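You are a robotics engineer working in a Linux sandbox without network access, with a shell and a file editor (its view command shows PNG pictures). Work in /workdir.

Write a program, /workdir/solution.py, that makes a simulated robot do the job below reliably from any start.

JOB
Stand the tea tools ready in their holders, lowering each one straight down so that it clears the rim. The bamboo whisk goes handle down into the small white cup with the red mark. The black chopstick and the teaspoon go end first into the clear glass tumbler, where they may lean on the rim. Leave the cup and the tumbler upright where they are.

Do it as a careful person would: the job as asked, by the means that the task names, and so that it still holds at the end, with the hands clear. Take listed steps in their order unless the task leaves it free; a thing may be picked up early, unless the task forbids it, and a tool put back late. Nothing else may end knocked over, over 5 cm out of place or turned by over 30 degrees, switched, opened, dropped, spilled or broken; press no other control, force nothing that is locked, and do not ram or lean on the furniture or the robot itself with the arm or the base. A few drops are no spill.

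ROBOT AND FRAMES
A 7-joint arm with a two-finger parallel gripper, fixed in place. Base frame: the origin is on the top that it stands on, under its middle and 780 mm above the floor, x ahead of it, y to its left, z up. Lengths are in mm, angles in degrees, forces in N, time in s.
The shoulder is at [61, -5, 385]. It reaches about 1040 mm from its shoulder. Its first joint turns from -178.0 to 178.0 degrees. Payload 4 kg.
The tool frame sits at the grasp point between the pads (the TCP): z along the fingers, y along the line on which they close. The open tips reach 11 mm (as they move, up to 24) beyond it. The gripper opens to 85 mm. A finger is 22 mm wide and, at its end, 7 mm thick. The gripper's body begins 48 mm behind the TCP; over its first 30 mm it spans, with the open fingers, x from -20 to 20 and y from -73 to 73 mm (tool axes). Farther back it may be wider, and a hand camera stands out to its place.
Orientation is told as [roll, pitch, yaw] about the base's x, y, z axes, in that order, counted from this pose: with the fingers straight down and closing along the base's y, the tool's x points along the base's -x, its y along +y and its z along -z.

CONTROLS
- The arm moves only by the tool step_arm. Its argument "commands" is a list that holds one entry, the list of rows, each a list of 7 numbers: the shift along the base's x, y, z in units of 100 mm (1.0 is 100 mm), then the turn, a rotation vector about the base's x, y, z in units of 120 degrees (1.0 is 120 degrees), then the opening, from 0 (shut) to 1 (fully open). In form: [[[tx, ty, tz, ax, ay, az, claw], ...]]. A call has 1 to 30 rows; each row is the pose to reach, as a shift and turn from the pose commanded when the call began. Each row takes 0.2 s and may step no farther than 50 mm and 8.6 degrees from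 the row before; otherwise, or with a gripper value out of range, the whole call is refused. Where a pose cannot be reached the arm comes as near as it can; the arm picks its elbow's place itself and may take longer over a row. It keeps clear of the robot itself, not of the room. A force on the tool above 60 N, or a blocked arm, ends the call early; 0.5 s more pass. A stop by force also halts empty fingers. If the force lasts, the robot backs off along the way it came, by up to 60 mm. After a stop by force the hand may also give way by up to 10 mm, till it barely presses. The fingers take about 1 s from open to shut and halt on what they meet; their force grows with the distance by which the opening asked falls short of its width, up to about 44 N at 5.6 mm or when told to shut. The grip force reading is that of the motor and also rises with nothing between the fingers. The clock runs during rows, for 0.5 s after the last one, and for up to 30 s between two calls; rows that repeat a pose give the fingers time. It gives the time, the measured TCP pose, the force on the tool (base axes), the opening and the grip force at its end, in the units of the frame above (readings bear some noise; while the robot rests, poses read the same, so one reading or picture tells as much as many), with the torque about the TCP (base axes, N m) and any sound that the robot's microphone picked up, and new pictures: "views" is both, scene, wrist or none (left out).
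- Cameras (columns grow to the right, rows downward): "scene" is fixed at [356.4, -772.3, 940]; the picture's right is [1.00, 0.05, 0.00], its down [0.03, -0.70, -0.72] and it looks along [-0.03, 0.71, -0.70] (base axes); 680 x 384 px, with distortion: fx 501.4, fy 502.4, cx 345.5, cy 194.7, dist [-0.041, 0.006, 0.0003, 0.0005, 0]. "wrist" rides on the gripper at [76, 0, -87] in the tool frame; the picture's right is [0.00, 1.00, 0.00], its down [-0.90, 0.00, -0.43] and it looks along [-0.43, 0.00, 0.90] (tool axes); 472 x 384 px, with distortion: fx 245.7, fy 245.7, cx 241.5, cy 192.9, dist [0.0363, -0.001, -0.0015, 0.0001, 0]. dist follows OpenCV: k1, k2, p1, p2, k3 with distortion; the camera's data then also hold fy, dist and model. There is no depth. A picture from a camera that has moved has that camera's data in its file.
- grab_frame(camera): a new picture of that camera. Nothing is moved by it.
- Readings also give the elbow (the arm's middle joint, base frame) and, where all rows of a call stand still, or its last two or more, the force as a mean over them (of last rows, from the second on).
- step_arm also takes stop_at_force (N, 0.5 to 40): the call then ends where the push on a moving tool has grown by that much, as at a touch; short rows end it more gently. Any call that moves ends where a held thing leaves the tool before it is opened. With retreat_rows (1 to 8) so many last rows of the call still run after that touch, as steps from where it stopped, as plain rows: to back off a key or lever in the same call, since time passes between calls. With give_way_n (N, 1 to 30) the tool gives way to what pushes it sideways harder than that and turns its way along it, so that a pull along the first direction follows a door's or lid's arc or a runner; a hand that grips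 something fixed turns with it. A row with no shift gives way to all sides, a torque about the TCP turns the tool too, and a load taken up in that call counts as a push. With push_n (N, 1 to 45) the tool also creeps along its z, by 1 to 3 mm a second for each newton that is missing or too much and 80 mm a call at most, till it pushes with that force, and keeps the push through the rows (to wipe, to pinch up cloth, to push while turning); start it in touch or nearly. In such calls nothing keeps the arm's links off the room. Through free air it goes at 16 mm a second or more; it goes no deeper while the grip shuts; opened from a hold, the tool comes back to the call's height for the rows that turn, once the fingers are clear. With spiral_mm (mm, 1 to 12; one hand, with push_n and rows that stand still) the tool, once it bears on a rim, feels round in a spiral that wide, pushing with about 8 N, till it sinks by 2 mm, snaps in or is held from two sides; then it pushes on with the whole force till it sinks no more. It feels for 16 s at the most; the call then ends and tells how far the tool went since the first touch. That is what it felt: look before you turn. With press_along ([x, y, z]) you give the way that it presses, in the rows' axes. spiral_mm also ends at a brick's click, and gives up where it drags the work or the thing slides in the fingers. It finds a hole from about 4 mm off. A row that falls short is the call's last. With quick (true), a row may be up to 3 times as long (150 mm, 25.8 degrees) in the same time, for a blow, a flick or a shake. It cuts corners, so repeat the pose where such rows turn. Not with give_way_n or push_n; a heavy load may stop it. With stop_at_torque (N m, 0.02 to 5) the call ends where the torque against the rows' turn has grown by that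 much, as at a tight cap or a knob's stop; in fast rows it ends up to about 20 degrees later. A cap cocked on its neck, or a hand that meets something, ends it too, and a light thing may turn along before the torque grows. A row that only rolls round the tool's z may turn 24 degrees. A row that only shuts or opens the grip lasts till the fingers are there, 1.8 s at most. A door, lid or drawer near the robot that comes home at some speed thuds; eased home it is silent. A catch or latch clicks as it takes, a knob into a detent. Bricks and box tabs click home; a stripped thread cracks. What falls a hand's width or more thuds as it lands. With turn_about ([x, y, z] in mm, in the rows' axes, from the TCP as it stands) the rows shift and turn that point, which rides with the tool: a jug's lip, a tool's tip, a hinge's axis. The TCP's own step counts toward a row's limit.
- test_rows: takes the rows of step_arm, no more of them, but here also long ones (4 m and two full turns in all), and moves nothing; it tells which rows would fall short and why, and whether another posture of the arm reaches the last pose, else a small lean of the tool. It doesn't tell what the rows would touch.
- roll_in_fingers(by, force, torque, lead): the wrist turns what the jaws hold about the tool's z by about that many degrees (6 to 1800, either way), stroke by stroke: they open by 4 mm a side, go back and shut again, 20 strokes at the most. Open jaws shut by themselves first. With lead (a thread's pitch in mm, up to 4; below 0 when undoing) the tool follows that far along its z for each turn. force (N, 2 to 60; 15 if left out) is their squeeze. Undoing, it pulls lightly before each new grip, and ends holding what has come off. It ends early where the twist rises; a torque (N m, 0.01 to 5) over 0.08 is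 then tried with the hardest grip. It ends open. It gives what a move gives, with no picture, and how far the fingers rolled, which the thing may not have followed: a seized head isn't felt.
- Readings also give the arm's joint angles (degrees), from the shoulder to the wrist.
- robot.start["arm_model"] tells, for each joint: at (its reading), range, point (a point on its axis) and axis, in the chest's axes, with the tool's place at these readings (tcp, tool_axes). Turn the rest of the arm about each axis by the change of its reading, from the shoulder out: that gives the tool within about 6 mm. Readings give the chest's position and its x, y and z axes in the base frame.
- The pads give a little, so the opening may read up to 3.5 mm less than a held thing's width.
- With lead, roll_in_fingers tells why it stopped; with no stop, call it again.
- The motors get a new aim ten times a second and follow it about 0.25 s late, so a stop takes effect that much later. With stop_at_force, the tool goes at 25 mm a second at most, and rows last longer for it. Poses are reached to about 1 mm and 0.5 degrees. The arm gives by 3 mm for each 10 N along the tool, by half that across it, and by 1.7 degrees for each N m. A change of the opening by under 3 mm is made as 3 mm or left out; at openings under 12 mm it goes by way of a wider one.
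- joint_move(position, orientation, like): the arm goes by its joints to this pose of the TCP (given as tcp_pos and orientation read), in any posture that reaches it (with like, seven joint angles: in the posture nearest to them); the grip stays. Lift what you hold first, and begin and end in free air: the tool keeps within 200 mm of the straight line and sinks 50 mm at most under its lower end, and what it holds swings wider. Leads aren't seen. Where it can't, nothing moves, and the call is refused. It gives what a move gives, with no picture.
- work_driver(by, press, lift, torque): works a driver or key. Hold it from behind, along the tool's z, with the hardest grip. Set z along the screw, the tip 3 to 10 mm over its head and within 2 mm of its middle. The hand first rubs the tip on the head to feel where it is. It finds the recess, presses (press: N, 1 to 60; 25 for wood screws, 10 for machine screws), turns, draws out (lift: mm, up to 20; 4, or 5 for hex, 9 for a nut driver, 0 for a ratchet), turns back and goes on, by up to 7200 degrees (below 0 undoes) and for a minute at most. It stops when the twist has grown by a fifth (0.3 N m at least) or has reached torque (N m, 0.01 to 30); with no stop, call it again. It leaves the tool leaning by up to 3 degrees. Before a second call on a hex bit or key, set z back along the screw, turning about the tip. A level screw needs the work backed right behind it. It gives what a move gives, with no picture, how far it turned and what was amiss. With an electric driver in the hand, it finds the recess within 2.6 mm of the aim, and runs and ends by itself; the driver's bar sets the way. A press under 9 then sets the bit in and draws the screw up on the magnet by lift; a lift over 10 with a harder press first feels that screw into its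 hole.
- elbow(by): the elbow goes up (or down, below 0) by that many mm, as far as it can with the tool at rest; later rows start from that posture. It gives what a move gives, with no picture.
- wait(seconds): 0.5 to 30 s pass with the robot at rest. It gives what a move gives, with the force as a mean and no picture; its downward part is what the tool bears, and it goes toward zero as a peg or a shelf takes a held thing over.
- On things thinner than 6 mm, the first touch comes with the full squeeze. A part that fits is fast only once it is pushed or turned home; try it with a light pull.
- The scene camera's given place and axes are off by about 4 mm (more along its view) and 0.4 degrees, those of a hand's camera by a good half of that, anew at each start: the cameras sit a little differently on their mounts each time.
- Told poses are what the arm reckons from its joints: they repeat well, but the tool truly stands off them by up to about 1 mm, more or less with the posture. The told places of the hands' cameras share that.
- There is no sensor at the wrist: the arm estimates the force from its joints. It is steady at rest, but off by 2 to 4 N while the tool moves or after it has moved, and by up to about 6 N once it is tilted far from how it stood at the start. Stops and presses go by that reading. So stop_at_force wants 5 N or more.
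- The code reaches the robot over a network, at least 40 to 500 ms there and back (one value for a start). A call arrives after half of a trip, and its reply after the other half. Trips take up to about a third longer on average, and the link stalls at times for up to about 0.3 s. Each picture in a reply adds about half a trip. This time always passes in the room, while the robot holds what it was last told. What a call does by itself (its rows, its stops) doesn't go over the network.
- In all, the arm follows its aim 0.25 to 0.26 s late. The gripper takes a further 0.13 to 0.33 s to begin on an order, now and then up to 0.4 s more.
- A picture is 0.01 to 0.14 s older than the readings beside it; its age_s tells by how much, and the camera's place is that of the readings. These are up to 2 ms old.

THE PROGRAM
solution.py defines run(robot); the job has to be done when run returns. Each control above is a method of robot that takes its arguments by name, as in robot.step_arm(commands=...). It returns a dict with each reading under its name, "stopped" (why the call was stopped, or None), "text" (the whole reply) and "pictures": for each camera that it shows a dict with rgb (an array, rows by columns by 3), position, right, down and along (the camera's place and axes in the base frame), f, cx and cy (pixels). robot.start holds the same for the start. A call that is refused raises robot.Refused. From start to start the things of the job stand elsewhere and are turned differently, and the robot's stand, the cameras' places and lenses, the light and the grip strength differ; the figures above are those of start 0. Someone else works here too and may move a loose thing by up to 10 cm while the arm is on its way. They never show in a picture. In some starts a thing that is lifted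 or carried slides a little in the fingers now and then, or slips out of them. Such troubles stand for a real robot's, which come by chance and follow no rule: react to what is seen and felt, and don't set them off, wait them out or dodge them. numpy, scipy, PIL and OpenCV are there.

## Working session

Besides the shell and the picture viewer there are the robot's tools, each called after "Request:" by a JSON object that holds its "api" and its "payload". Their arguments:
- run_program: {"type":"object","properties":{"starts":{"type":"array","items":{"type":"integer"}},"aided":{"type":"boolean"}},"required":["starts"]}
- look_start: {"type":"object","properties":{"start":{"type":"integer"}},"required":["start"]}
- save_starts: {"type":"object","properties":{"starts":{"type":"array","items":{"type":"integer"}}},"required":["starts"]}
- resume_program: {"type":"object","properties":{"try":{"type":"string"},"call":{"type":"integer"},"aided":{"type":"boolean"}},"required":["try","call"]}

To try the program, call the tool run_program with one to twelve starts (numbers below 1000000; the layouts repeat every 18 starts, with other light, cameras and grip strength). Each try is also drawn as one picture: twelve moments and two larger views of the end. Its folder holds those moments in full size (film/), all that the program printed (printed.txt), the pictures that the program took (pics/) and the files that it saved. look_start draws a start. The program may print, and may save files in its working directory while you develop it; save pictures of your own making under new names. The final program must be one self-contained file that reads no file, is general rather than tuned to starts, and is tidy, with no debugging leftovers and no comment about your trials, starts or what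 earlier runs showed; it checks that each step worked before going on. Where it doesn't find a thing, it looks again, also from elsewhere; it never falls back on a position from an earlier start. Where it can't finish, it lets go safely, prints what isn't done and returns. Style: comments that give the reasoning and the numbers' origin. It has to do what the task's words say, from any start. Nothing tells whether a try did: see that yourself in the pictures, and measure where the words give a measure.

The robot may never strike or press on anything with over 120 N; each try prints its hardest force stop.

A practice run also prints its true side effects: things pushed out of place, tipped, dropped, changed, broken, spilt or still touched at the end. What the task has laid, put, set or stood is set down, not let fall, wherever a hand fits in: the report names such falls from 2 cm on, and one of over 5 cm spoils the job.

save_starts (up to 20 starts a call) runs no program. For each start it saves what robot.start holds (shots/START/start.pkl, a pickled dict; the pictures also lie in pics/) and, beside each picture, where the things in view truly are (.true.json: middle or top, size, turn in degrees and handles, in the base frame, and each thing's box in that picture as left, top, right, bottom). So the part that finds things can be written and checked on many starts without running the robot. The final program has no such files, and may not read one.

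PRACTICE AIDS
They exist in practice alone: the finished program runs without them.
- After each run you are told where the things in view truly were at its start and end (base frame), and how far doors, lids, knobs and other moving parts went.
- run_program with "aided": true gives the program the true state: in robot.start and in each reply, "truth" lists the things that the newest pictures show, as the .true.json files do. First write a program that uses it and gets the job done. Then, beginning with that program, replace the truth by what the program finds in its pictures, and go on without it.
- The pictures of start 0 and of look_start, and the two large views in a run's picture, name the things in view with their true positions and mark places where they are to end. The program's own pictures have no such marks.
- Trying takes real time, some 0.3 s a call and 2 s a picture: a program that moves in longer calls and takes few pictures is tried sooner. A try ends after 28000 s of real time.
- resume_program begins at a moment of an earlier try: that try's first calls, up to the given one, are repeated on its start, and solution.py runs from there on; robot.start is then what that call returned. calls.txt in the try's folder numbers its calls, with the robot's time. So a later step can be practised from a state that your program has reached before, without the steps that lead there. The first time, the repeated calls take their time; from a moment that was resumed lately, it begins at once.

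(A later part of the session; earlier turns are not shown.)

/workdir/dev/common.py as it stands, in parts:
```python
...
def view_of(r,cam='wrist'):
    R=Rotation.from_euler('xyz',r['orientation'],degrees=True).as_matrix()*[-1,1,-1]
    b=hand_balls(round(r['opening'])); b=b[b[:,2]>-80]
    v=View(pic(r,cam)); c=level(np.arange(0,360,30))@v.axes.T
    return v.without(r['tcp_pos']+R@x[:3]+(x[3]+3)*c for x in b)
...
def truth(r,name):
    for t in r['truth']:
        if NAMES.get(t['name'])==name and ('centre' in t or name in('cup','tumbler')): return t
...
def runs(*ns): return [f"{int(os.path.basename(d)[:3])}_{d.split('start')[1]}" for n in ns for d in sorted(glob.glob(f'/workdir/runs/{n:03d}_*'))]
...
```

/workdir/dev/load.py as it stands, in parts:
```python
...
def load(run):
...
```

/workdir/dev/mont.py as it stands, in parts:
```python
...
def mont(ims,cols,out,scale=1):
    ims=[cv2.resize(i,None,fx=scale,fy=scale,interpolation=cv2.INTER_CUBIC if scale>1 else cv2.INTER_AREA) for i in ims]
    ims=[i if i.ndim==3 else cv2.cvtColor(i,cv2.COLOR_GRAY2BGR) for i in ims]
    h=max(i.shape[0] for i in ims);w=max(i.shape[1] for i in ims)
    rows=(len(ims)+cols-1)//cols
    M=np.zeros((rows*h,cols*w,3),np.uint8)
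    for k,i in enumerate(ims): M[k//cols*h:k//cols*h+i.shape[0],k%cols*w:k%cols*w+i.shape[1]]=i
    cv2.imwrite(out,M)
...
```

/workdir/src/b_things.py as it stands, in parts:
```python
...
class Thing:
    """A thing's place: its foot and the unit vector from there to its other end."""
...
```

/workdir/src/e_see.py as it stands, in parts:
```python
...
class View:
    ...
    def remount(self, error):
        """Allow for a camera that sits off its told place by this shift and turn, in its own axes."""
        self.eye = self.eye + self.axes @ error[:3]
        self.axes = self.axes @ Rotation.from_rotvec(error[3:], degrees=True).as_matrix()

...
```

```bash
cd /workdir && cat src/g_look.py src/h_job.py; ls src
```

```text
# ---------------------------------------------------------------- looking around

CAMERA = np.array([76.0, 0.0, -87.0])  # the hand camera's place in the hand's axes
# How many there are of each vessel, the largest first, as a small rim is easily seen within a large thing.
VESSELS = {"mixing bowl": 1, "cup stack": 1, "tea bowl": 2, "tumbler": 1, "dish": 2, "cup": 1}
# The score from which a close look counts as a find: about midway between a true fit and a chance one.
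SURE = {"cup": 0.55, "tumbler": 0.55, "whisk": 0.16, "chopstick": 0.25, "teaspoon": 0.18}
AS_EXPECTED = 0.6  # the share of it that will do right where the thing is expected, as chance seldom hits that


class Scene:
    """What is where, as far as the hand camera has shown."""

    def __init__(self, arm):
        self.arm = arm
        self.mount = np.zeros(6)
        self.grid = counter_grid((480, 0), 640, 2)  # all that the arm reaches ahead of it
        self.inland = np.zeros(self.grid.shape[:2])  # distance from the counter's edge
        self.sweep, self.obstacles, self.known = [], [], {}

    def things(self):
        return [*self.obstacles, *self.known.values()]

    def vessels(self, but=None):
        return [thing for thing in self.things() if thing.name in VESSELS and thing.name != but]

    def on_counter(self, points, margin=25):
        cells = np.moveaxis((points - self.grid[0, 0])[..., :2], -1, 0) / spacing(self.grid)
        return ndimage.map_coordinates(self.inland, cells, order=0) > margin

    def off_work(self, points):
        """How far the points are from the line between the two holders."""
        one, other = (self.known[name].foot[:2] for name in FLOORS)
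        offset, line = points[..., :2] - one, other - one
        return norm(offset - ramp(offset @ line, 0, line @ line)[..., None] * line)

    def free_spots(self, things, near):
        """Three spots near this point with room to lay the whisk down."""
        spots = counter_grid(near, 200, 20).reshape(-1, 3)
        room = np.min([thing.distance(spots + height * UP) for thing in things for height in (10, 50, 90)], 0)
        return spots[np.argsort(norm(spots - near) / 10 - room * self.on_counter(spots, 80))[:3]]

    def view(self):
        tcp, tool = self.arm.measured
        fingers = hand_balls(round(self.arm.reading["opening"]))
        fingers = fingers[fingers[:, 2] > -80]
        view = View(self.arm.robot.grab_frame(camera="wrist")["pictures"]["wrist"])
        view.remount(self.mount)
        circle = level(np.arange(0, 360, 30)) @ view.axes.T
        return view.without(tcp + tool @ ball[:3] + (ball[3] + 3) * circle for ball in fingers)

    def view_from(self, poses):
        """A list with the view from the first of these poses that the arm gets to, if any."""
        for pose in poses:
            with suppress(Setback):
                self.arm.raise_elbow()
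                self.arm.travel(pose)
                return [self.view()]
        return []

    def survey(self):
        """Sweep the counter, true up the camera, and note where all things most likely are.

        The way back is higher, to take in tall and far things, and the hand is turned about on it,
        which turns the camera's error about as well and so lays it open.
        """
        arm, self.sweep = self.arm, []
        side = 1 if arm.joints[6] > 0 else -1
        for sense, radius, height, count in ((side, 440, 330, 7), (-side, 520, 420, 6)):
            for azimuth in sense * np.linspace(62, -62, count):
                place = (arm.kinematics.shoulder + radius * level(azimuth))[:2]
                self.sweep += self.view_from([np.r_[place, height, azimuth + 90 * sense, 0, 0]])
        if not self.sweep:
            raise Setback("the arm does not get to look around")
        error = mount_error(self.sweep, self.grid)
        self.mount += error
        for view in self.sweep:
            view.remount(error)

        self.obstacles = []
        for name, count in VESSELS.items():
            for score, thing in itertools.islice(rim_fits(self.sweep, name, self.grid, self.vessels()), count):
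                if name in FLOORS:
                    self.known.setdefault(name, thing)
                elif score > 0.3:
                    self.obstacles.append(thing)
        counter = averaged(view.sample(np.float32(view.hue < 0.2), self.grid) for view in self.sweep) > 0.4
        for thing in self.vessels():
            counter |= thing.beside(self.grid) < 0
        counter = ndimage.binary_fill_holes(ndimage.binary_closing(counter, iterations=8))
        self.inland = ndimage.distance_transform_edt(counter) * spacing(self.grid)
        for name in HOLDERS:
            if name not in self.known:
                self.known[name] = self.fits(self.sweep, name, self.grid)[0][1]

    def fits(self, views, name, grid):
        """(score, thing) for the places over this grid where the views may show it, best first."""
        if name in VESSELS:
            return list(itertools.islice(rim_fits(views, name, grid, self.vessels(but=name)), 4))
        allowed = np.all([self.on_counter(grid, 0), self.off_work(grid) < 300,
                          *[thing.beside(grid) > -10 for thing in self.vessels()]], 0)
        hiding = self.obstacles + [self.known["chopstick"]] if name == "teaspoon" else self.obstacles
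        views = [view.without(thing.hull(1) for thing in hiding) for view in views]
        fits, holder = [], self.known[HOLDERS[name]]
        # Within the glass the spoon mirrors the wood all round it, and cannot be made out.
        if name != "teaspoon" and holder.beside(grid[50:-50, 50:-50]).min() < 0:
            fits += best_fits(views, name, *places_in_holder(name, holder), [], free=True)
        for places in places_on_counter(views, name, grid, allowed):
            fits += best_fits(views, name, *places, self.vessels(), free=False)
        return sorted(fits, key=lambda fit: -fit[0])

    def viewpoints(self, target, eyes):
        """Poses to look at the target from, best first: in the open, and away from earlier eyes."""
        arm = self.arm
        around, out, turn, tilt = np.array(list(itertools.product(
            range(0, 360, 30), (110, 190), range(-80, 81, 40), (0, 25)))).T
        eye = target * [1, 1, 0] + out[:, None] * level(around) + 360 * UP
        poses = np.c_[eye, arm.outward(eye) + turn, tilt, 0 * tilt]
        poses = shifted(poses, -axes(poses) @ CAMERA)
        # The picture's middle, above the fingers, lies from 0 to 32 degrees back and 22 aside.
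        ahead, aside, depth = np.einsum("nij,ni->jn", axes(poses), target - eye)
        framed = (ahead < 0.02 * depth) & (ahead > -0.62 * depth) & (abs(aside) < 0.4 * depth)
        # Walls are not mapped, so the hand stays where the sweep goes or over the work itself.
        parts = carried(np.array([0 * UP, CAMERA, -WRIST * UP]), poses)
        framed &= np.all((norm(parts[..., :2]) < 580) | (self.off_work(parts) < 130), 1)
        poses, eye, out = poses[framed], eye[framed], out[framed]
        if not framed.any():
            return poses
        sights, blockers = np.linspace(target, eye, 30), [thing for thing in self.vessels() if thing.beside(target) > 0]
        clear = np.min([np.full(len(eye), FAR)] + [thing.distance(sights).min(0) for thing in blockers], 0)
        apart = np.min([np.full(len(eye), 180)] + [norm(eye - earlier) for earlier in eyes], 0)
        costs = (penalty(clear, 0, 45) + penalty(apart, 0, 180) + out / 40 + abs(poses - arm.pose)[:, 3:].sum(1) / 100
                 + penalty(arm.crossings(poses)[2], LEAST_ROOM, GOOD_ROOM))
        return poses[np.argsort(costs)[:np.isfinite(costs).sum()]]

    def look_for(self, guess):
        """The thing as close views from three sides show it, if it is within 200 of the guess."""
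        for _ in range(2):  # a thing that shows off to one side gets a look of its own
            target, views = np.minimum(guess.middle, [np.inf, np.inf, 70]), []
            for _ in range(3):
                views += self.view_from(self.viewpoints(target, [view.eye for view in views])[:6])
            score, guess = self.fits(views, guess.name, counter_grid(target, 200, 2))[0] if views else (0, guess)
            LOG("look", guess.name, score, guess)
            expected = self.known[guess.name]
            agrees = norm(guess.middle - expected.middle) < 10 and guess.axis @ expected.axis > 0.98
            if score < SURE[guess.name] * (AS_EXPECTED if agrees else 1):
                break
            if norm((guess.middle - target)[:2]) < 70:
                return guess
        return None

    def guesses(self, name):
        """Where to look for a thing: where it should be, and then wherever a new sweep suggests."""
        yield self.known[name]
        self.survey()
        for _, thing in self.fits(self.sweep, name, self.grid)[:4]:
            yield thing

    def locate(self, name):
        """Find the thing as it is now."""
        for guess in self.guesses(name):
            if found := self.look_for(guess):
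                self.known[name] = found
                return found
            # A spoon that was stood in the glass is in it if it lies nowhere near, and the glass still stands there.
            if name == "teaspoon" and guess.stands_in(self.known["tumbler"]) and guess.stands_in(self.locate("tumbler")):
                return guess
        raise Setback(f"the {name} is nowhere to be seen")


# ---------------------------------------------------------------- the job

ATTEMPTS = 8  # moves for one tool; an upturned whisk alone may need three


def touch_down(arm, hand):
    """Lower the hand straight down to about this pose, and tell whether it touched within 10 of it."""
    if not arm.move(raised(hand, 10), speed=25, feel=7):
        # A stop takes effect 0.25 s late, so at this speed it presses about 3 N harder than asked.
        if not arm.move(raised(hand, -9), speed=4, feel=5):
            return False
    if arm.pose[2] > hand[2] + 15:
        raise Setback("something is in the way down")
    LOG("touch", arm.pose[2] - hand[2])
    arm.move(raised(arm.pose, 0.5), speed=10)
    return True


def take(arm, scene, grasp, start):
    """Come down on the tool and grip it. On the way, see that it is still there, and true up the aim."""
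    hand = planned = grasp.hand(start)
    tool = grasp.held(planned)
    spot = norm(grasp.thing.at(grasp.along) - tool.foot)
    arm.travel(planned)
    arm.grip(grasp.spread)
    for height in (100, 45):
        arm.move(raised(hand, height), speed=120)
        score, seen = refined([scene.view()], tool, free=False)
        shift = seen.at(spot) - tool.at(spot)
        slide = 0 if tool.name == "whisk" else shift @ seen.axis  # one view is vague along a stick
        shift -= slide * seen.axis
        LOG("close", height, score, shift, slide, seen.axis @ tool.axis)
        if score < AS_EXPECTED * SURE[tool.name] or norm(shift) > 7 or abs(slide) > 20 or seen.axis @ tool.axis < 0.99:
            raise Setback("it is no longer where it was")
        hand = shifted(planned, shift)
    if tool.name == "whisk":
        if arm.move(hand, speed=25, feel=7):
            raise Setback("something is in the way down")
        arm.grip(grasp.width - 5)  # 10 to 15 N on the springy crown
    else:
        touch_down(arm, hand)
        arm.grip(0)
    LOG("grip", grasp.width)
    if not arm.holding or arm.reading["opening"] > grasp.width + 6:
        raise Setback("the fingers did not get a good hold of it")


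def deliver(arm, plan):
    """Bring the held tool over its place, lower it straight down till it stands, and lean it."""
    grasp = plan.grasp
    arm.move(raised(arm.pose, 30), speed=60)
    arm.move(*grasp.hand(plan.route[1:]), speed=120)
    LOG("above")
    if not arm.holding:
        raise Setback("it slipped out")
    if not touch_down(arm, grasp.hand(plan.down)) and grasp.thing.name != "whisk":
        raise Setback("the tumbler's floor is not there")
    if grasp.thing.name != "whisk":
        height = arm.pose[2] - grasp.hand(plan.down)[2] + 1.5
        arm.move(*grasp.hand(subdivide(raised(way(plan.down, plan.down, plan.final), height), 10, 4)), speed=60)
    LOG("placed")


def put_back(arm):
    """Set what is held down where it came from. It may have slid and hang low, so the way back is higher."""
    first, *passed = arm.trail
    with suppress(Setback):
        arm.move(*raised(way(*passed[::-1], first), 40), speed=100)
    with suppress(Setback):
        touch_down(arm, raised(arm.pose, first[2] - arm.pose[2]))


def let_go(arm, grasp, holder):
    """Open the fingers, no wider than there is room for, and get the hand clear."""
    arm.grip(grasp.spread)
    LOG("open")
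    if grasp.held(arm.pose).stands_in(holder):
        with suppress(Setback):
            arm.move(*grasp.leaving(arm.pose)[1:], speed=100)
    arm.move(overhead(arm.pose), speed=100)
    arm.grip(OPEN)  # wide open, the fingers hide least of the picture


def transfer(arm, scene, plan, holder):
    """One move of a tool: into its holder or, if it lies badly for that, to where it can be gripped anew."""
    LOG("plan", plan)
    try:
        take(arm, scene, plan.grasp, plan.route[0])
        try:
            deliver(arm, plan)
        except Setback:
            if arm.holding:
                put_back(arm)
            raise
        finally:
            scene.known[plan.grasp.thing.name] = plan.grasp.held(arm.pose)
    finally:
        let_go(arm, plan.grasp, holder)


def stand(arm, scene, name):
    """Work on one tool till a look shows it in its holder."""
    moves, tried = itertools.count(), Counter()
    while not (tool := scene.locate(name)).stands_in(scene.known[HOLDERS[name]]):
        if next(moves) == ATTEMPTS:
            raise Setback(f"{ATTEMPTS} attempts did not get it there")
        holder = scene.locate(HOLDERS[name])
        try:
            arm.raise_elbow()
            plan = Planner(arm, scene, tool, holder).plan(tried)
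            tried[plan.grasp.kind] += 1
            transfer(arm, scene, plan, holder)
        except Setback as setback:
            print(f"The {name} needs another attempt: {setback}.")


def run(robot):
    arm = Arm(robot)
    scene = Scene(arm)
    reports = {}
    # Work on a later tool may upset an earlier one, so a second round looks at each again.
    for name in [*HOLDERS] * 2:
        try:
            if not scene.known:
                scene.survey()
            stand(arm, scene, name)
            reports[name] = f"The {name} stands in the {HOLDERS[name]}."
        except (Setback, robot.Refused) as trouble:
            reports[name] = f"NOT DONE: the {name} is not known to stand in the {HOLDERS[name]}: {trouble}."
    print(*reports.values(), sep="\n")
a_head.py
b_things.py
c_arm.py
d_plan.py
e_see.py
g_look.py
h_job.py
```

```bash
cd /workdir && cat dev/exp_hand.py dev/logtail.py dev/build.sh dev/notes.sh dev/common.py dev/held.py dev/held2.py dev/held3.py; tail -60 solution.py | head -5; ls runs/015_start33
```

```text
def run(robot):
    robot=Logger(robot)
    try: job(robot)
    finally: robot.save()
def job(robot):
    arm=Arm(robot)
    p=robot.start['pictures']['scene']; c=np.array(p['position'])+470*np.array(p['along']); d=np.array(p['down'])
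    h=bearing(d); t=np.degrees(np.arccos(-d[2]))
    arm.move(raised(arm.pose,330-arm.pose[2]))
    arm.move(np.r_[430,-100,330,-60,0]); arm.raise_elbow()
    arm.move(np.r_[c+100*d,h,t])
    for w in (85,66,45,26,16,0):
        arm.grip(w); robot.tag=f'w{w}'; robot.grab_frame(camera='scene'); robot.grab_frame(camera='wrist')
    z=arm.tool[:,2]; s=-np.sign(arm.joints[6])
    for s in (1,-1):
        rows=[[[0,0,0,*(z*s*a/120),0] for a in np.linspace(0,90,13)[1:]]]
        if 'would fall short' not in robot.test_rows(commands=rows): break
    robot.step_arm(commands=rows); robot.tag='side'; robot.grab_frame(camera='scene')


import pickle, time
class Logger:
    def __init__(s,robot): s.robot=robot; s.start=robot.start; s.Refused=robot.Refused; s.log=[dict(robot.start,call='start',tag='start')]; s.tag='survey'; s.state=robot.start; s.events=[]
    def __getattr__(s,name):
        def f(**kw):
            r=getattr(s.robot,name)(**kw)
            if not isinstance(r,dict): return r
            if 'tcp_pos' in r: s.state=r
            if name=='test_rows': return r
            e={k:v for k,v in s.state.items() if k not in('pictures','truth')}; e.update(r); e.update(call=name,tag=s.tag,kw=kw)
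            e['pictures']={c:{k:v for k,v in p.items() if k!='rgb'} for c,p in r.get('pictures',{}).items()}
            s.log.append(e)
            return r
        return f
    def save(s):
        s.log[0]['pictures']={c:{k:v for k,v in p.items() if k!='rgb'} for c,p in s.start['pictures'].items()}
        s.log[0]['events']=s.events
        pickle.dump(s.log,open('log.pkl','wb'))
def _fmt(a):
    if isinstance(a,Thing): return f"<{a.name[:5]} {a.middle[0]:.0f},{a.middle[1]:.0f},{a.middle[2]:.0f} t{np.degrees(np.arccos(np.clip(a.axis[2],-1,1))):.0f} h{bearing(-a.axis):.0f}>"
    if isinstance(a,Plan): g=a.grasp; return f"cost {a.cost:.1f} flip {int(g.thing.flipped)} along {g.along} hand {np.round(g.hand(a.route[0])[3:])} to {np.round(g.hand(a.down))} final {np.round(a.final[4:])}"
    if isinstance(a,np.ndarray): return str(a.round(1))
    if isinstance(a,(float,np.floating)): return f"{a:.2f}"
    return str(a)
def _plain(t): return (t.name,t.foot,t.axis)
def LOG(*a):
    r=_robot.state
    print(len(_robot.log)-1,f"t{r['time']:.0f}",*map(_fmt,a),*([f"| w {r['opening']} F {r['contact_force'][2]}"] if a[0] in('touch','grip','above','placed','open') else []),file=_notes,flush=True)
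    if _scene: _robot.events.append(dict(i=len(_robot.log)-1,args=[_plain(x) if isinstance(x,Thing) else _fmt(x) if isinstance(x,Plan) else x for x in a],mount=_scene[0].mount.copy(),known={k:_plain(t) for k,t in _scene[0].known.items()},obstacles=[_plain(t) for t in _scene[0].obstacles]))
_scene=[]; _survey=Scene.survey; _sb=Setback.__init__
def survey(self):
    _scene[:]=[self]; _robot.tag='survey'; _survey(self); _robot.tag=''
    LOG('survey',len(self.sweep),self.mount,*self.known.values(),[t.name[:3] for t in self.obstacles])
Scene.survey=survey
def sb(self,why): _sb(self,why); LOG('SETBACK',why[:60])
Setback.__init__=sb
_run=run
def run(robot):
    global _robot,_notes
    _robot=Logger(robot); _notes=open('notes.txt','w')
    try: _run(_robot)
    finally: _robot.save()
cd /workdir
if [ "$1" = final ]; then cat src/[a-z]_*.py | grep -v '^ *LOG(' > solution.py; else cat src/[a-z]_*.py dev/logtail.py > solution.py; fi
python3 -m py_compile solution.py && wc -l solution.py
# notes.sh run start from to
awk -v a=${3:-0} -v b=${4:-9999} '$1>=a && $1<=b' /workdir/runs/$(printf %03d $1)_start$2/notes.txt | grep -v -E ' above| placed| open|survey' | sed 's/ t[0-9]* / /; s/  */ /g' | cut -c1-130
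import sys,time,glob,os; sys.path.insert(0,'/workdir/dev')
from load import *
from mont import mont
exec(''.join(open(f).read() for f in sorted(glob.glob('/workdir/src/[a-h]_*.py'))))
NAMES={'bamboo whisk':'whisk','teaspoon':'teaspoon','chopstick':'chopstick','small cup':'cup','sake cup':'cup','tumbler':'tumbler','plastic cup':'cup stack','steel mixing bowl':'mixing bowl','tea bowl':'tea bowl','small dish':'dish'}
def view_of(r,cam='wrist'):
    R=Rotation.from_euler('xyz',r['orientation'],degrees=True).as_matrix()*[-1,1,-1]
    b=hand_balls(round(r['opening'])); b=b[b[:,2]>-80]
    v=View(pic(r,cam)); c=level(np.arange(0,360,30))@v.axes.T
    return v.without(r['tcp_pos']+R@x[:3]+(x[3]+3)*c for x in b)
def groups(L):
    out=[]
    for r in L[1:]:
        if 'wrist' not in r['pictures']: continue
        if out and out[-1][0]==r['tag'] and (r['tag']=='survey' or len(out[-1][1])<3): out[-1][1].append(r)
        else: out.append((r['tag'],[r]))
    return out
def truth(r,name):
    for t in r['truth']:
        if NAMES.get(t['name'])==name and ('centre' in t or name in('cup','tumbler')): return t
def fixed(L):
    d={}
    for r in L:
        for n in('cup','tumbler','cup stack','mixing bowl'):
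            t=truth(r,n) if 'truth' in r else None
            if t and n not in d: d[n]=[np.r_[t.get('centre',t.get('top'))[:2],0]]; yaw=t['yaw'] if n=='cup stack' else locals().get('yaw')
    R=Rotation.from_euler('z',yaw+135,degrees=True); k=d['cup stack'][0]
    for n,l in (('mixing bowl',[(578,-266)]),('dish',[(633,-33),(698,-96)]),('tea bowl',[(685,69),(787,-3)])): d[n]=[k+R.apply([x-574,y-175,0]) for x,y in l]
    return d
def runs(*ns): return [f"{int(os.path.basename(d)[:3])}_{d.split('start')[1]}" for n in ns for d in sorted(glob.glob(f'/workdir/runs/{n:03d}_*'))]
class Dummy: pass
def scene_at(ev):
    sc=Scene(None); sc.inland+=100; sc.known={k:Thing(*t) for k,t in ev['known'].items()}; sc.obstacles=[Thing(*t) for t in ev['obstacles']]; return sc
def views_at(L,ev,n=3):
    prev=max([e['i'] for e in L[0]['events'] if e['i']<ev['i'] and e['args'][0] in('look','survey','close')]+[0])
    rs=[r for r in L[prev+1:ev['i']+1] if 'wrist' in r['pictures']][-n:]; V=[view_of(r) for r in rs]
    for v in V: v.remount(ev['mount'])
    return rs,V
def fmt(a): return f"<{a.middle[0]:.0f},{a.middle[1]:.0f},{a.middle[2]:.0f} t{np.degrees(np.arccos(np.clip(a.axis[2],-1,1))):.0f} h{bearing(-a.axis):.0f}>"
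from looks import *
def held_cases(ns):
  for run in runs(*ns):
    if not os.path.exists(rundir(run)+'/log.pkl'): continue
    L=load(run)
    for r in L:
        if 'wrist' in r['pictures'] and 50<r['opening']<60 and truth(r,'whisk'):
            t=truth(r,'whisk'); R=Rotation.from_euler('xyz',r['orientation'],degrees=True).as_matrix()*[-1,1,-1]
            yield run,L,r,t,R
if __name__=='__main__':
  ims=[]
  for run,L,r,t,R in held_cases([*map(int,sys.argv[1:])]):
    print(run,r['i'],r['tag'],np.round(r['orientation'][:2]),r['opening'],(R.T@(np.array(t['centre'])-r['tcp_pos'])).round(),t['tilt'],end=' | ')
    im=pic(r,'wrist')['rgb'][110:340,140:345,::-1]; im=np.uint8(255*(im/255)**.7); cv2.putText(im,f"{run}:{r['i']} t{t['tilt']}",(3,12),0,.4,(0,255,0)); ims.append(im)
  mont(ims[:24],6,'v.png')
from held import *
import json
def replay_view(n):
    p=json.load(open(f'/workdir/runs/014_start58/pics/{n:03d}_wrist.json')); p['rgb']=cv2.imread(f'/workdir/runs/014_start58/pics/{n:03d}_wrist.png')[:,:,::-1].copy()
    q=[r for r in load('13_58') if 'wrist' in r['pictures']][0]['pictures']['wrist']; print(p.keys()) if 'position' not in p else 0
    return View({**q,**p})
def overlay(v,tool,lines,k=3.0):
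    im=cv2.resize(np.uint8(255*(v.rgb[:,:,::-1]/255)**.6),None,fx=k,fy=k,interpolation=cv2.INTER_CUBIC); F=frame(tool.axis); c=level(np.arange(0,361,10))
    for l in lines:
        for s,r in l: cv2.polylines(im,[np.int32(((v.pixels(tool.foot+(c*r+s*UP)@F)+.5)*k-.5)*8)],False,(0,255,0),1,cv2.LINE_AA,3)
    return im[int(150*k):int(340*k),int(170*k):int(310*k)]
if __name__=='__main__':
  C=list(held_cases([9])); ims=[]
  S=[(replay_view(98),Thing('whisk',np.array([379.6,-268.9,30]),UP))]+[(view_of(r),Thing('whisk',r['tcp_pos']+5*R[:,2]-95*UP,UP)) for run,L,r,t,R in (C[1],C[7])]
  for lines in ([],[OUTLINES['whisk']]):
    for v,t in S: ims.append(overlay(v,t,lines))
  mont(ims,3,'v.png')
from held2 import *
def edges(v,sig=.6,win=1.2,eps=.012):
    dy,dx=np.gradient(blur(np.log(v.rgb+25),sig),axis=(0,1)); e=((dx+1j*dy)**2).sum(-1)
    return blur(np.dstack([e.real,e.imag]),win)/(blur(abs(e),win)+3*eps**2)[...,None]
def strokes(lines,rings):
    A=[];B=[]
    for l,n,ds in lines:
        c=level(np.arange(n)*360/n)
        for p,q in zip(l,l[1:]):
            k=np.linspace(p,q,ds+1)
            for a,b in zip(k,k[1:]): A.append(c*a[1]+a[0]*UP); B.append(c*b[1]+b[0]*UP)
    for s,r,n in rings:
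        t=np.arange(n)*360/n; A.append(level(t-10)*r+s*UP); B.append(level(t+10)*r+s*UP)
    return np.vstack(A),np.vstack(B)
def score(v,S,feet,dirs):
    F=frame(dirs); a,b=(v.pixels(feet[:,None]+e@F) for e in S); run=(b-a)@np.complex64([1,1j])
    f=cv2.remap(v.E,(a+b)/2,None,cv2.INTER_LINEAR)@np.complex64([1,1j])
    return -((f*run.conj()**2).real/(abs(run)**2+1)).mean(1)
def fit(v,S,t,R,seed=0):
    rnd=np.random.default_rng(seed)
    for size in 4*.75**np.arange(10):
        sh,tu=rnd.normal(0,size,(2,100,3))*(np.arange(100)>0)[:,None]
        d=Rotation.from_rotvec(1.5*tu,degrees=True).apply(t.axis); feet=t.at(CROWN)+(sh*[1,.3,1])@R.T-CROWN*d
        s=score(v,S,feet,d); t=Thing('whisk',feet[s.argmax()],d[s.argmax()])
    return s.max(),t
def dataset(ns=(9,)):
    D=[(f"{run}:{r['i']}",view_of(r),Thing('whisk',r['tcp_pos']+5*R[:,2]-95*UP,UP),R,np.array(t['centre']),t['tilt']) for run,L,r,t,R in held_cases(ns) if 'lifted' not in r['tag']]
    for n,tcp,yaw,c,tilt in((98,[379.6,-268.9,129.8],-40,[382,-270,84],1),(99,[615.9,-362.1,188.9],-44,[624,-358,148],11),(100,[668.3,-315.2,169],-45,[676,-311,128],11)):
        v=replay_view(n); v.remount(load('13_58')[0]['events'][0]['mount']); D.append((f'58:{n}',v,Thing('whisk',np.array(tcp)-100*UP,UP),axes(np.r_[0,0,0,yaw,0,0.]),np.array(c),tilt))
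    for d in D: d[1].E=edges(d[1])
    return D
if __name__=='__main__':
  D=dataset()
  for name,S in dict(outer=strokes([(((60,14),(75,23),(92,29)),48,4)],[]),tuft=strokes([(((60,14),(75,23),(92,29)),48,4),(((62,10),(78,9),(96,2.5)),24,4)],[]),
     all=strokes([(((60,14),(75,23),(92,29),(105,26)),48,4),(((62,10),(78,9),(96,2.5)),24,4),(((0,10.5),(48,11)),24,6)],[(57,13,60),(96,2.5,12),(0,10.5,24)])).items():
    print(name)
    for key,v,t,R,c,tilt in D:
        out=[]
        for seed in(0,1):
            s,f=fit(v,S,t,R,seed); out.append(f"{s:.2f} err {(f.middle-c).round()} tilt {np.degrees(np.arccos(f.axis[2])):.0f}/{tilt} foot {(f.foot-t.foot).round()}")
        print('  ',key,*out)
    for bend,skew in ((0,0),(10,9),(20,0),(-20,-9),(30,-17),(40,0),(-10,0)):
        tool = scene.locate("whisk")
        whisk_grasps=lambda w:[o for o in orig(w) if not(w.plumb and w.axis[2]>0) or (o[1].bend,o[1].skew)==(bend,skew)]
        try:
            arm.raise_elbow(); plan = Planner(arm, scene, tool, holder).plan(Counter())
calls.txt
film
film.png
log.pkl
notes.txt
pics
printed.txt
solution.py
```

```bash
cd /workdir && for s in 33 37 46 72; do echo "== $s"; cat runs/015_start$s/printed.txt | head -20; wc -l runs/015_start$s/notes.txt; done; sed -n '/^def run/,$p' solution.py | head -90
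```

```text
== 33
Traceback (most recent call last):
  File "solution.py", line 1390, in run
    try: _run(_robot)
         ~~~~^^^^^^^^
  File "solution.py", line 1333, in run
    tool = scene.locate("whisk")
  File "solution.py", line 1193, in locate
    raise Setback(f"the {name} is nowhere to be seen")
<run_path>.Setback: the whisk is nowhere to be seen
56 runs/015_start33/notes.txt
== 37
28 runs/015_start37/notes.txt
== 46
38 runs/015_start46/notes.txt
== 72
72 runs/015_start72/notes.txt
def run(robot):
    arm = Arm(robot)
    scene = Scene(arm)
    reports = {}
    # Work on a later tool may upset an earlier one, so a second round looks at each again.
    for name in [*HOLDERS] * 2:
        try:
            if not scene.known:
                scene.survey()
            stand(arm, scene, name)
            reports[name] = f"The {name} stands in the {HOLDERS[name]}."
        except (Setback, robot.Refused) as trouble:
            reports[name] = f"NOT DONE: the {name} is not known to stand in the {HOLDERS[name]}: {trouble}."
    print(*reports.values(), sep="\n")

def run(robot):
    arm = Arm(robot); scene = Scene(arm); scene.survey()
    holder = scene.locate("cup"); rnd=np.random.default_rng(int(abs(holder.foot[0])))
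    global whisk_grasps
    orig=whisk_grasps
    for bend,skew in ((0,0),(10,9),(20,0),(-20,-9),(30,-17),(40,0),(-10,0)):
        tool = scene.locate("whisk")
        whisk_grasps=lambda w:[o for o in orig(w) if not(w.plumb and w.axis[2]>0) or (o[1].bend,o[1].skew)==(bend,skew)]
        try:
            arm.raise_elbow(); plan = Planner(arm, scene, tool, holder).plan(Counter())
            if norm((plan.down[:3]-holder.foot)[:2])>5: transfer(arm,scene,plan,holder); continue
        except Setback: continue
        LOG("plan",plan); g=plan.grasp
        def shot(): scene.view(); LOG("held",g.held(arm.pose))
        try:
            take(arm, scene, g, plan.route[0]); arm.move(raised(arm.pose, 30), speed=60); shot()
            hands=g.hand(plan.route[1:]); k=len(hands)*2//3
            arm.move(*hands[:k], speed=120); shot(); arm.move(*hands[k:], speed=120); shot()
            put_back(arm); scene.known["whisk"]=g.held(arm.pose)
        except Setback: pass
        let_go(arm,g,holder)


import pickle, time
class Logger:
    def __init__(s,robot): s.robot=robot; s.start=robot.start; s.Refused=robot.Refused; s.log=[dict(robot.start,call='start',tag='start')]; s.tag='survey'; s.state=robot.start; s.events=[]
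    def __getattr__(s,name):
        def f(**kw):
            r=getattr(s.robot,name)(**kw)
            if not isinstance(r,dict): return r
            if 'tcp_pos' in r: s.state=r
            if name=='test_rows': return r
            e={k:v for k,v in s.state.items() if k not in('pictures','truth')}; e.update(r); e.update(call=name,tag=s.tag,kw=kw)
            e['pictures']={c:{k:v for k,v in p.items() if k!='rgb'} for c,p in r.get('pictures',{}).items()}
            s.log.append(e)
            return r
        return f
    def save(s):
        s.log[0]['pictures']={c:{k:v for k,v in p.items() if k!='rgb'} for c,p in s.start['pictures'].items()}
        s.log[0]['events']=s.events
        pickle.dump(s.log,open('log.pkl','wb'))
def _fmt(a):
    if isinstance(a,Thing): return f"<{a.name[:5]} {a.middle[0]:.0f},{a.middle[1]:.0f},{a.middle[2]:.0f} t{np.degrees(np.arccos(np.clip(a.axis[2],-1,1))):.0f} h{bearing(-a.axis):.0f}>"
    if isinstance(a,Plan): g=a.grasp; return f"cost {a.cost:.1f} flip {int(g.thing.flipped)} along {g.along} hand {np.round(g.hand(a.route[0])[3:])} to {np.round(g.hand(a.down))} final {np.round(a.final[4:])}"
    if isinstance(a,np.ndarray): return str(a.round(1))
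    if isinstance(a,(float,np.floating)): return f"{a:.2f}"
    return str(a)
def _plain(t): return (t.name,t.foot,t.axis)
def LOG(*a):
    r=_robot.state
    print(len(_robot.log)-1,f"t{r['time']:.0f}",*map(_fmt,a),*([f"| w {r['opening']} F {r['contact_force'][2]}"] if a[0] in('touch','grip','above','placed','open') else []),file=_notes,flush=True)
    if _scene: _robot.events.append(dict(i=len(_robot.log)-1,args=[_plain(x) if isinstance(x,Thing) else _fmt(x) if isinstance(x,Plan) else x for x in a],mount=_scene[0].mount.copy(),known={k:_plain(t) for k,t in _scene[0].known.items()},obstacles=[_plain(t) for t in _scene[0].obstacles]))
_scene=[]; _survey=Scene.survey; _sb=Setback.__init__
def survey(self):
    _scene[:]=[self]; _robot.tag='survey'; _survey(self); _robot.tag=''
    LOG('survey',len(self.sweep),self.mount,*self.known.values(),[t.name[:3] for t in self.obstacles])
Scene.survey=survey
def sb(self,why): _sb(self,why); LOG('SETBACK',why[:60])
Setback.__init__=sb
_run=run
def run(robot):
    global _robot,_notes
    _robot=Logger(robot); _notes=open('notes.txt','w')
    try: _run(_robot)
    finally: _robot.save()
```

```bash
cd /workdir && for s in 33 37 46; do echo "== $s"; sh dev/notes.sh 15 $s | grep -v held | tail -22; done; cat dev/looks.py dev/load.py dev/show.py dev/calls.py
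```

```text
== 33
105 plan cost 6.3 flip 0 along 95 hand [-20. -20. -9.] to [691. 252. 105. -90. -20. -9.] final [0. 0.]
109 close 100 0.27 [-0.2 -1.5 0. ] 0 1.00
111 close 45 0.27 [-0.4 -0.3 0. ] 0 1.00
113 grip 58.00 | w 56.8 F -1.0
124 touch -0.74 | w 56.3 F 0.1
135 look whisk 0.15 <whisk 442,-25,54 t0 h-180>
136 plan cost 8.3 flip 0 along 95 hand [-40. 30. -17.] to [688. 256. 104. -15. 30. -17.] final [0. 0.]
140 close 100 0.18 [ 0.1 0.6 -0. ] 0 1.00
142 close 45 0.23 [-0.5 0.1 -0. ] 0 1.00
144 grip 58.00 | w 56.1 F -1.0
155 touch -1.14 | w 56.1 F -0.5
167 look whisk 0.16 <whisk 444,-22,54 t0 h-180>
168 plan cost 6.5 flip 0 along 95 hand [-80. 40. 0.] to [688. 256. 104. -45. 40. 0.] final [0. 0.]
173 close 100 0.10 [-0. 1.6 -0. ] 0 1.00
175 close 45 0.00 [-3.4 1.1 -0. ] 0 1.00
175 SETBACK it is no longer where it was
184 look whisk 0.07 <whisk 507,-8,54 t180 h-180>
225 look whisk 0.04 <whisk 507,-8,54 t180 h-180>
233 look whisk 0.08 <whisk 506,-8,54 t180 h-180>
239 look whisk 0.08 <whisk 506,-8,54 t180 h-180>
246 look whisk 0.09 <whisk 507,-8,54 t180 h-180>
246 SETBACK the whisk is nowhere to be seen
== 37
41 look cup 0.99 <cup 448,138,22 t0 h-180>
49 look whisk 0.45 <whisk 507,9,54 t0 h-180>
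50 plan cost 0.4 flip 0 along 95 hand [0. 0. 0.] to [448. 138. 105. -30. 0. 0.] final [0. 0.]
54 close 100 0.37 [-0.3 -1.2 -0. ] 0 1.00
56 close 45 0.43 [ 0. -1.6 0. ] 0 1.00
58 grip 58.00 | w 57.1 F -1.5
68 touch 0.00 | w 57.1 F -2.3
78 look whisk 0.39 <whisk 506,8,54 t0 h-180>
79 plan cost 1.4 flip 0 along 95 hand [ 0. 10. 9.] to [447. 137. 105. 0. 10. 9.] final [0. 0.]
83 close 100 0.31 [-0. -0.6 -0. ] 0 1.00
85 close 45 0.01 [ 3.8 -1.8 0. ] 0 1.00
85 SETBACK it is no longer where it was
94 look whisk 0.84 <whisk 534,17,21 t79 h-166>
95 SETBACK there is no clear way to take it to its place
104 look whisk 0.79 <whisk 534,17,21 t79 h-165>
104 SETBACK there is no clear way to take it to its place
111 look whisk 0.75 <whisk 534,17,21 t79 h-165>
111 SETBACK there is no clear way to take it to its place
117 look whisk 0.74 <whisk 534,17,21 t79 h-165>
117 SETBACK there is no clear way to take it to its place
124 look whisk 0.79 <whisk 535,17,21 t79 h-165>
125 SETBACK there is no clear way to take it to its place
== 46
68 close 100 0.05 [ 2.8 -7.5 -0. ] 0 1.00
68 SETBACK it is no longer where it was
77 look whisk 0.19 <whisk 474,43,54 t180 h-180>
78 plan cost 12.8 flip 1 along 80.0 hand [105. -55. 0.] to [494. 49. 24. 90. 46. 0.] final [101. 0.]
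82 close 100 0.06 [ 1.1 -3.9 -0. ] 0 1.00
82 SETBACK it is no longer where it was
92 look whisk 0.19 <whisk 475,43,54 t180 h-180>
93 plan cost 13.0 flip 1 along 80.0 hand [105. -55. 0.] to [495. 49. 24. 90. 46. 0.] final [101. 0.]
97 close 100 0.06 [ 2.4 -7.3 -0. ] 0 1.00
97 SETBACK it is no longer where it was
106 look whisk 0.21 <whisk 474,43,54 t180 h-180>
107 plan cost 12.8 flip 1 along 80.0 hand [105. -55. 0.] to [494. 49. 24. 90. 46. 0.] final [101. 0.]
111 close 100 0.06 [ 1.8 -4.7 -0. ] 0 1.00
111 SETBACK it is no longer where it was
120 look whisk 0.20 <whisk 475,43,54 t180 h-180>
121 plan cost 13.0 flip 1 along 80.0 hand [105. -55. 0.] to [495. 49. 24. 90. 46. 0.] final [101. 0.]
125 close 100 0.06 [ 1.6 -5.8 -0. ] 0 1.00
125 SETBACK it is no longer where it was
135 look whisk 0.20 <whisk 474,43,54 t180 h-180>
136 plan cost 12.8 flip 1 along 80.0 hand [105. -55. 0.] to [494. 49. 24. 90. 46. 0.] final [101. 0.]
140 close 100 0.06 [ 0.8 -3.2 -0. ] 0 1.00
140 SETBACK it is no longer where it was
"""collect all close looks with truth; evaluate in-holder and on-counter scores"""
from crops import *
def cases(ns):
  for run in runs(*ns):
    L=load(run)
    if 'events' in L[0]:
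        k=0
        for ev in L[0]['events']:
            if ev['args'][0]=='look':
                rs,V=views_at(L,ev); k+=1
                if V and k<14: yield run,L,rs,V,scene_at(ev),ev['args'][1]
    else:
        G=groups(L); F=fixed(L)
        e=mount_error([view_of(r) for tag,rs in G for r in rs if tag.split()[0] in('survey','look')][:16],counter_grid((480,0),540,2))
        for tag,rs in G:
            if tag.split()[0] in('look','check') and 'stack' not in tag:
                V=[view_of(r) for r in rs]
                for v in V: v.remount(e)
                yield run,L,rs,V,scene_at(dict(known={n:(n,F[n][0],UP) for n in FLOORS},obstacles=[(n,p,UP) for n in F if n not in FLOORS for p in F[n]])),tag.split()[1]
def last_truth(L,i,n):
    for r in L[i::-1]:
        if r['pictures'] and 'truth' in r and truth(r,n): return truth(r,n)
if __name__=='__main__':
  R={}
  for run,L,rs,V,sc,what in cases([*map(int,sys.argv[2:])]):
    for n in sys.argv[1].split(','):
        if what not in(n,HOLDERS[n]) and not(n=='teaspoon' and what=='chopstick'): continue
        t=last_truth(L,rs[-1]['i'],n); c=np.array(t['centre'],float); h=sc.known[HOLDERS[n]]
        inside=h.beside(c)<25 and c[2]>45; ctr=c if what==n else h.foot
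        if what=='chopstick' and n!=what and last_truth(L,rs[-1]['i'],what)['centre'][2]<45: continue
        if n=='teaspoon': sc.known['chopstick']=sc.fits(V,'chopstick',counter_grid(ctr,200,2))[0][1]
        fits=sc.fits(V,n,counter_grid(ctr,200,2)); isin=lambda f:h.beside(f.middle)<25 and f.middle[2]>40 and (n!='whisk' or abs(f.foot[2]-5)<1)
        good=lambda f:norm(f.middle-c)<14 and(n!='whisk' or abs(np.degrees(np.arccos(np.clip(f.axis[2],-1,1)))-t['tilt'])<12)
        key=f"{run}:{rs[-1]['i']}"
        add=lambda k,l:R.setdefault((n,k),[]).append((round(max(l+[0]),2),key))
        if inside: add('in true',[s for s,f in fits if good(f)]); add('in wrongpose/true',[s/max([s for s,f in fits if good(f)]+[.01]) for s,f in fits if isin(f) and not good(f)])
        else:
            add('in false',[s for s,f in fits if isin(f)])
            if what==n: add('on true',[s for s,f in fits if good(f)])
        add('on false',[s for s,f in fits if not isin(f) and norm((f.middle-c)[:2])>40])
  for k,l in R.items():
    l=sorted(l,reverse=not k[1].endswith(' true')); print(k,len(l),'median',l[len(l)//2][0],*[f"{a}({b})" for a,b in l[:5]])
import pickle,glob,cv2,sys,os,numpy as np
def rundir(run):
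    run=str(run)
    if '_' in run:
        a,b=run.split('_'); return f'/workdir/runs/{int(a):03d}_start{b}'
    return glob.glob(f'/workdir/runs/{int(run):03d}_*')[0]
def load(run):
    d=rundir(run)
    L=pickle.load(open(d+'/log.pkl','rb'))
    for cam in('wrist','scene'):
        fs=sorted(glob.glob(f'{d}/pics/*_{cam}.png'),key=lambda f:int(os.path.basename(f).split('_')[0]))
        es=[r for r in L if cam in r['pictures']]
        assert len(fs)>=len(es),(d,len(fs),len(es))
        for r,f in zip(es,fs[len(fs)-len(es):]): r['pictures'][cam]['file']=f
    for i,r in enumerate(L): r['i']=i
    return L
def pic(r,cam=None):
    cam=cam or list(r['pictures'])[0]
    p=dict(r['pictures'][cam]); p['rgb']=cv2.imread(p['file'])[:,:,::-1].copy(); return p
if __name__=='__main__':
    from mont import mont
    ims=[]
    for a in sys.argv[3:]:
        run,idx=a.split(':'); L=load(run)
        for i in idx.split(','):
            for r in ([L[int(i)]] if i.isdigit() else [r for r in L if r['pictures'] and r['tag'].startswith(i.replace('_',' '))]):
                im=pic(r)['rgb'][:,:,::-1].copy(); cv2.putText(im,f"{run}:{r['i']} {r['tag']}",(3,12),0,.4,(0,255,0)); ims.append(im if im.shape[1]<500 else cv2.resize(im,None,fx=472/680,fy=472/680))
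    mont(ims,int(sys.argv[1]),'/workdir/dev/v.png',float(sys.argv[2]))
"""show.py name half run:i ... : crops with cues around the truth"""
from looks import *
rows=[]; n=sys.argv[1]; half=int(sys.argv[2])
for w in sys.argv[3:]:
    run,i=w.split(':'); L=load(run); ev=[e for e in L[0]['events'] if e['i']==int(i) and e['args'][0] in('look','close')][0]; rs,V=views_at(L,ev)
    t=last_truth(L,rs[-1]['i'],n); c=np.array(t['centre'],float) if t else Thing(*ev['known'][n]).middle; print(w,t and {k:t[k] for k in t if k not in('box','name')})
    rows.append(np.hstack([crop(im,v,c,out=140,half=half) for v in V for im in (v.picture['rgb'][:,:,::-1],g2(v.cues[...,0+2*(n=='whisk')]),g2(v.cues[...,1+2*(n=='whisk')]))]))
mont(rows,1,'v.png')
from load import *
L=load(sys.argv[1])
for rng in sys.argv[2:]:
  a,b=map(int,rng.split('-'))
  for r in L[a:b+1]: print(r['i'],r['call'][:5],np.round(r['tcp_pos']).astype(int),np.round(r['orientation']).astype(int),'F',np.round(r['contact_force']).astype(int),'w',r['opening'],'q',np.round(r['joint angles']).astype(int),'el',np.round(r['elbow']).astype(int),(r.get('stopped') or '')[15:70])
```

```bash
cd /workdir/dev && export OMP_NUM_THREADS=1 OPENBLAS_NUM_THREADS=1 && cat crops.py && python3 show.py whisk 80 15_33:184 15_46:77 15_37:94 15_33:167
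```

```text
from common import *
def crop(im,v,c,half=75,out=120):
    p=v.pixels(np.array(c,float)); s=v.picture['f']/((c-v.eye)@v.axes[:,2])*half*2/out
    M=np.array([[s,0,p[0]-s*out/2],[0,s,p[1]-s*out/2]])
    return cv2.warpAffine(im,M,(out,out),flags=cv2.WARP_INVERSE_MAP|cv2.INTER_CUBIC)
def g2(im): return np.repeat(np.clip(im*255,0,255).astype(np.uint8)[...,None],3,2)
if __name__=='__main__':
  rows=[]
  for run in runs(7):
    L=load(run); G=groups(L); 
    t=[truth(r,'whisk') for r in [L[0]]+G[0][1] if truth(r,'whisk')][-1]; c=np.array(t['centre'],float)
    V=sorted([view_of(r) for r in G[0][1]],key=lambda v:-v.sample(v.hue,c[None,None])[1][0,0]+norm(v.eye-c)/5000)[:3]
    rows.append(np.hstack([crop(im,v,c) for v in V for im in (v.picture['rgb'][:,:,::-1],g2(v.hue+.2),g2(v.cues[...,2]),g2(v.cues[...,3]))]))
  cv2.imwrite('v.png',np.vstack(rows))
def draw(v,tool,im=None,col=(0,255,0),k=1):
    im=v.picture['rgb'][:,:,::-1].copy() if im is None else im
    s=np.linspace(0,tool.length,24); c=tool.at(s); side=unit(np.cross(tool.axis,c-v.eye))
    for sg in(1,-1): cv2.polylines(im,[np.int32(((v.pixels(c+sg*side*tool.radius(s)[:,None])+.5)*k-.5)*8)],False,col,1,cv2.LINE_AA,3)
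    if tool.name not in RESTING:
      a=unit(np.cross(tool.axis,[.3,.5,.1])); b=np.cross(tool.axis,a); t=np.linspace(0,6.283,30)[:,None]
      for s in ((0,tool.length) if tool.name!='whisk' else (0,50,tool.length)):
        cv2.polylines(im,[np.int32(((v.pixels(tool.at(s)+tool.radius(s)*(a*np.cos(t)+b*np.sin(t)))+.5)*k-.5)*8)],False,col,1,cv2.LINE_AA,3)
    return im
15_33:184 {'centre': [507.0, -7.0, 54.0], 'size': [58.0, 58.0, 108.0], 'yaw': -158.0, 'tilt': 180, 'foot_top_z': [0.0, 108.0]}
15_46:77 {'centre': [473.0, 43.0, 54.0], 'size': [58.0, 58.0, 108.0], 'yaw': 160.0, 'tilt': 180, 'foot_top_z': [0.0, 108.0]}
15_37:94 {'centre': [536.0, 16.0, 20.0], 'size': [58.0, 58.0, 108.0], 'yaw': 145.0, 'tilt': 79, 'foot_top_z': [-24.0, 65.0]}
15_33:167 {'centre': [445.0, -20.0, 54.0], 'size': [58.0, 58.0, 108.0], 'yaw': 4.0, 'tilt': 0, 'foot_top_z': [0.0, 108.0]}
```

View /workdir/dev/v.png

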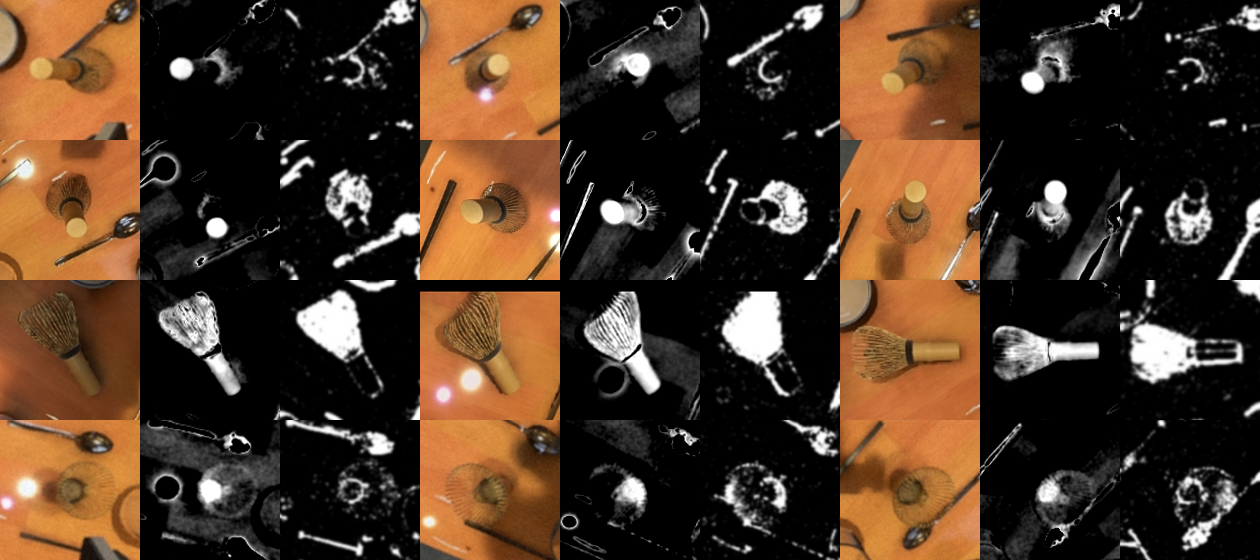

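```bash
cd /workdir/dev && export OMP_NUM_THREADS=1 OPENBLAS_NUM_THREADS=1 && cat > wdata.py <<'E'
"""datasets for the whisk: in hand, and free"""
from looks import *
def Rof(r): return Rotation.from_euler('xyz',r['orientation'],degrees=True).as_matrix()*[-1,1,-1]
def inhand(ns=(15,)):
  for run in runs(*ns):
    L=load(run)
    for ev in L[0]['events']:
        if ev['args'][0]=='held':
            r=L[ev['i']]; v=view_of(r); v.remount(ev['mount']); t=truth(r,'whisk')
            yield f"{run}:{r['i']}",v,Thing(*ev['args'][1]),Rof(r),np.array(t['centre']),t['tilt']
if __name__=='__main__':
  ims=[]
  for k,(key,v,t,R,c,tilt) in enumerate(inhand()):
    print(key[3:],(c-t.middle).round().astype(int),tilt,end='; ')
    if k%3==2:
        im=v.picture['rgb'][90:345,150:335,::-1]; im=np.uint8(255*(im/255)**.7); cv2.putText(im,f"{key} t{tilt}",(3,12),0,.4,(0,255,0)); ims.append(im)
  mont(ims,7,'v.png')
E
python3 wdata.py
```

```text
33:59 [2 0 0] 1; 33:61 [1 0 0] 1; 33:63 [1 0 0] 1; 33:115 [1 1 0] 1; 33:117 [ 1 -1  0] 1; 33:119 [ 0 -1 -1] 1; 33:146 [0 1 0] 1; 33:148 [ 0  2 -1] 1; 33:150 [0 1 0] 1; 37:60 [1 0 0] 0; 37:62 [ 2 -1 -1] 0; 37:64 [ 1 -2  0] 0; 72:55 [0 2 0] 1; 72:57 [1 1 0] 1; 72:59 [1 1 0] 1; 72:84 [-2  0  0] 0; 72:86 [-2  0 -1] 0; 72:88 [-2  0  0] 0; 72:113 [-1  2 -1] 2; 72:115 [-1  2 -1] 2; 72:117 [ 0  1 -1] 2; 72:145 [-1  1  0] 1; 72:147 [-2  0  0] 1; 72:149 [-1  1  0] 1; 72:174 [0 0 0] 1; 72:176 [1 1 0] 1; 72:178 [ 0  1 -1] 1; 72:207 [0 4 0] 1; 72:209 [-1  2  0] 1; 72:211 [-1  3  0] 1; 72:236 [-2  1  0] 1; 72:238 [-2  0  0] 1; 72:240 [-1  0  0] 1; 
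```

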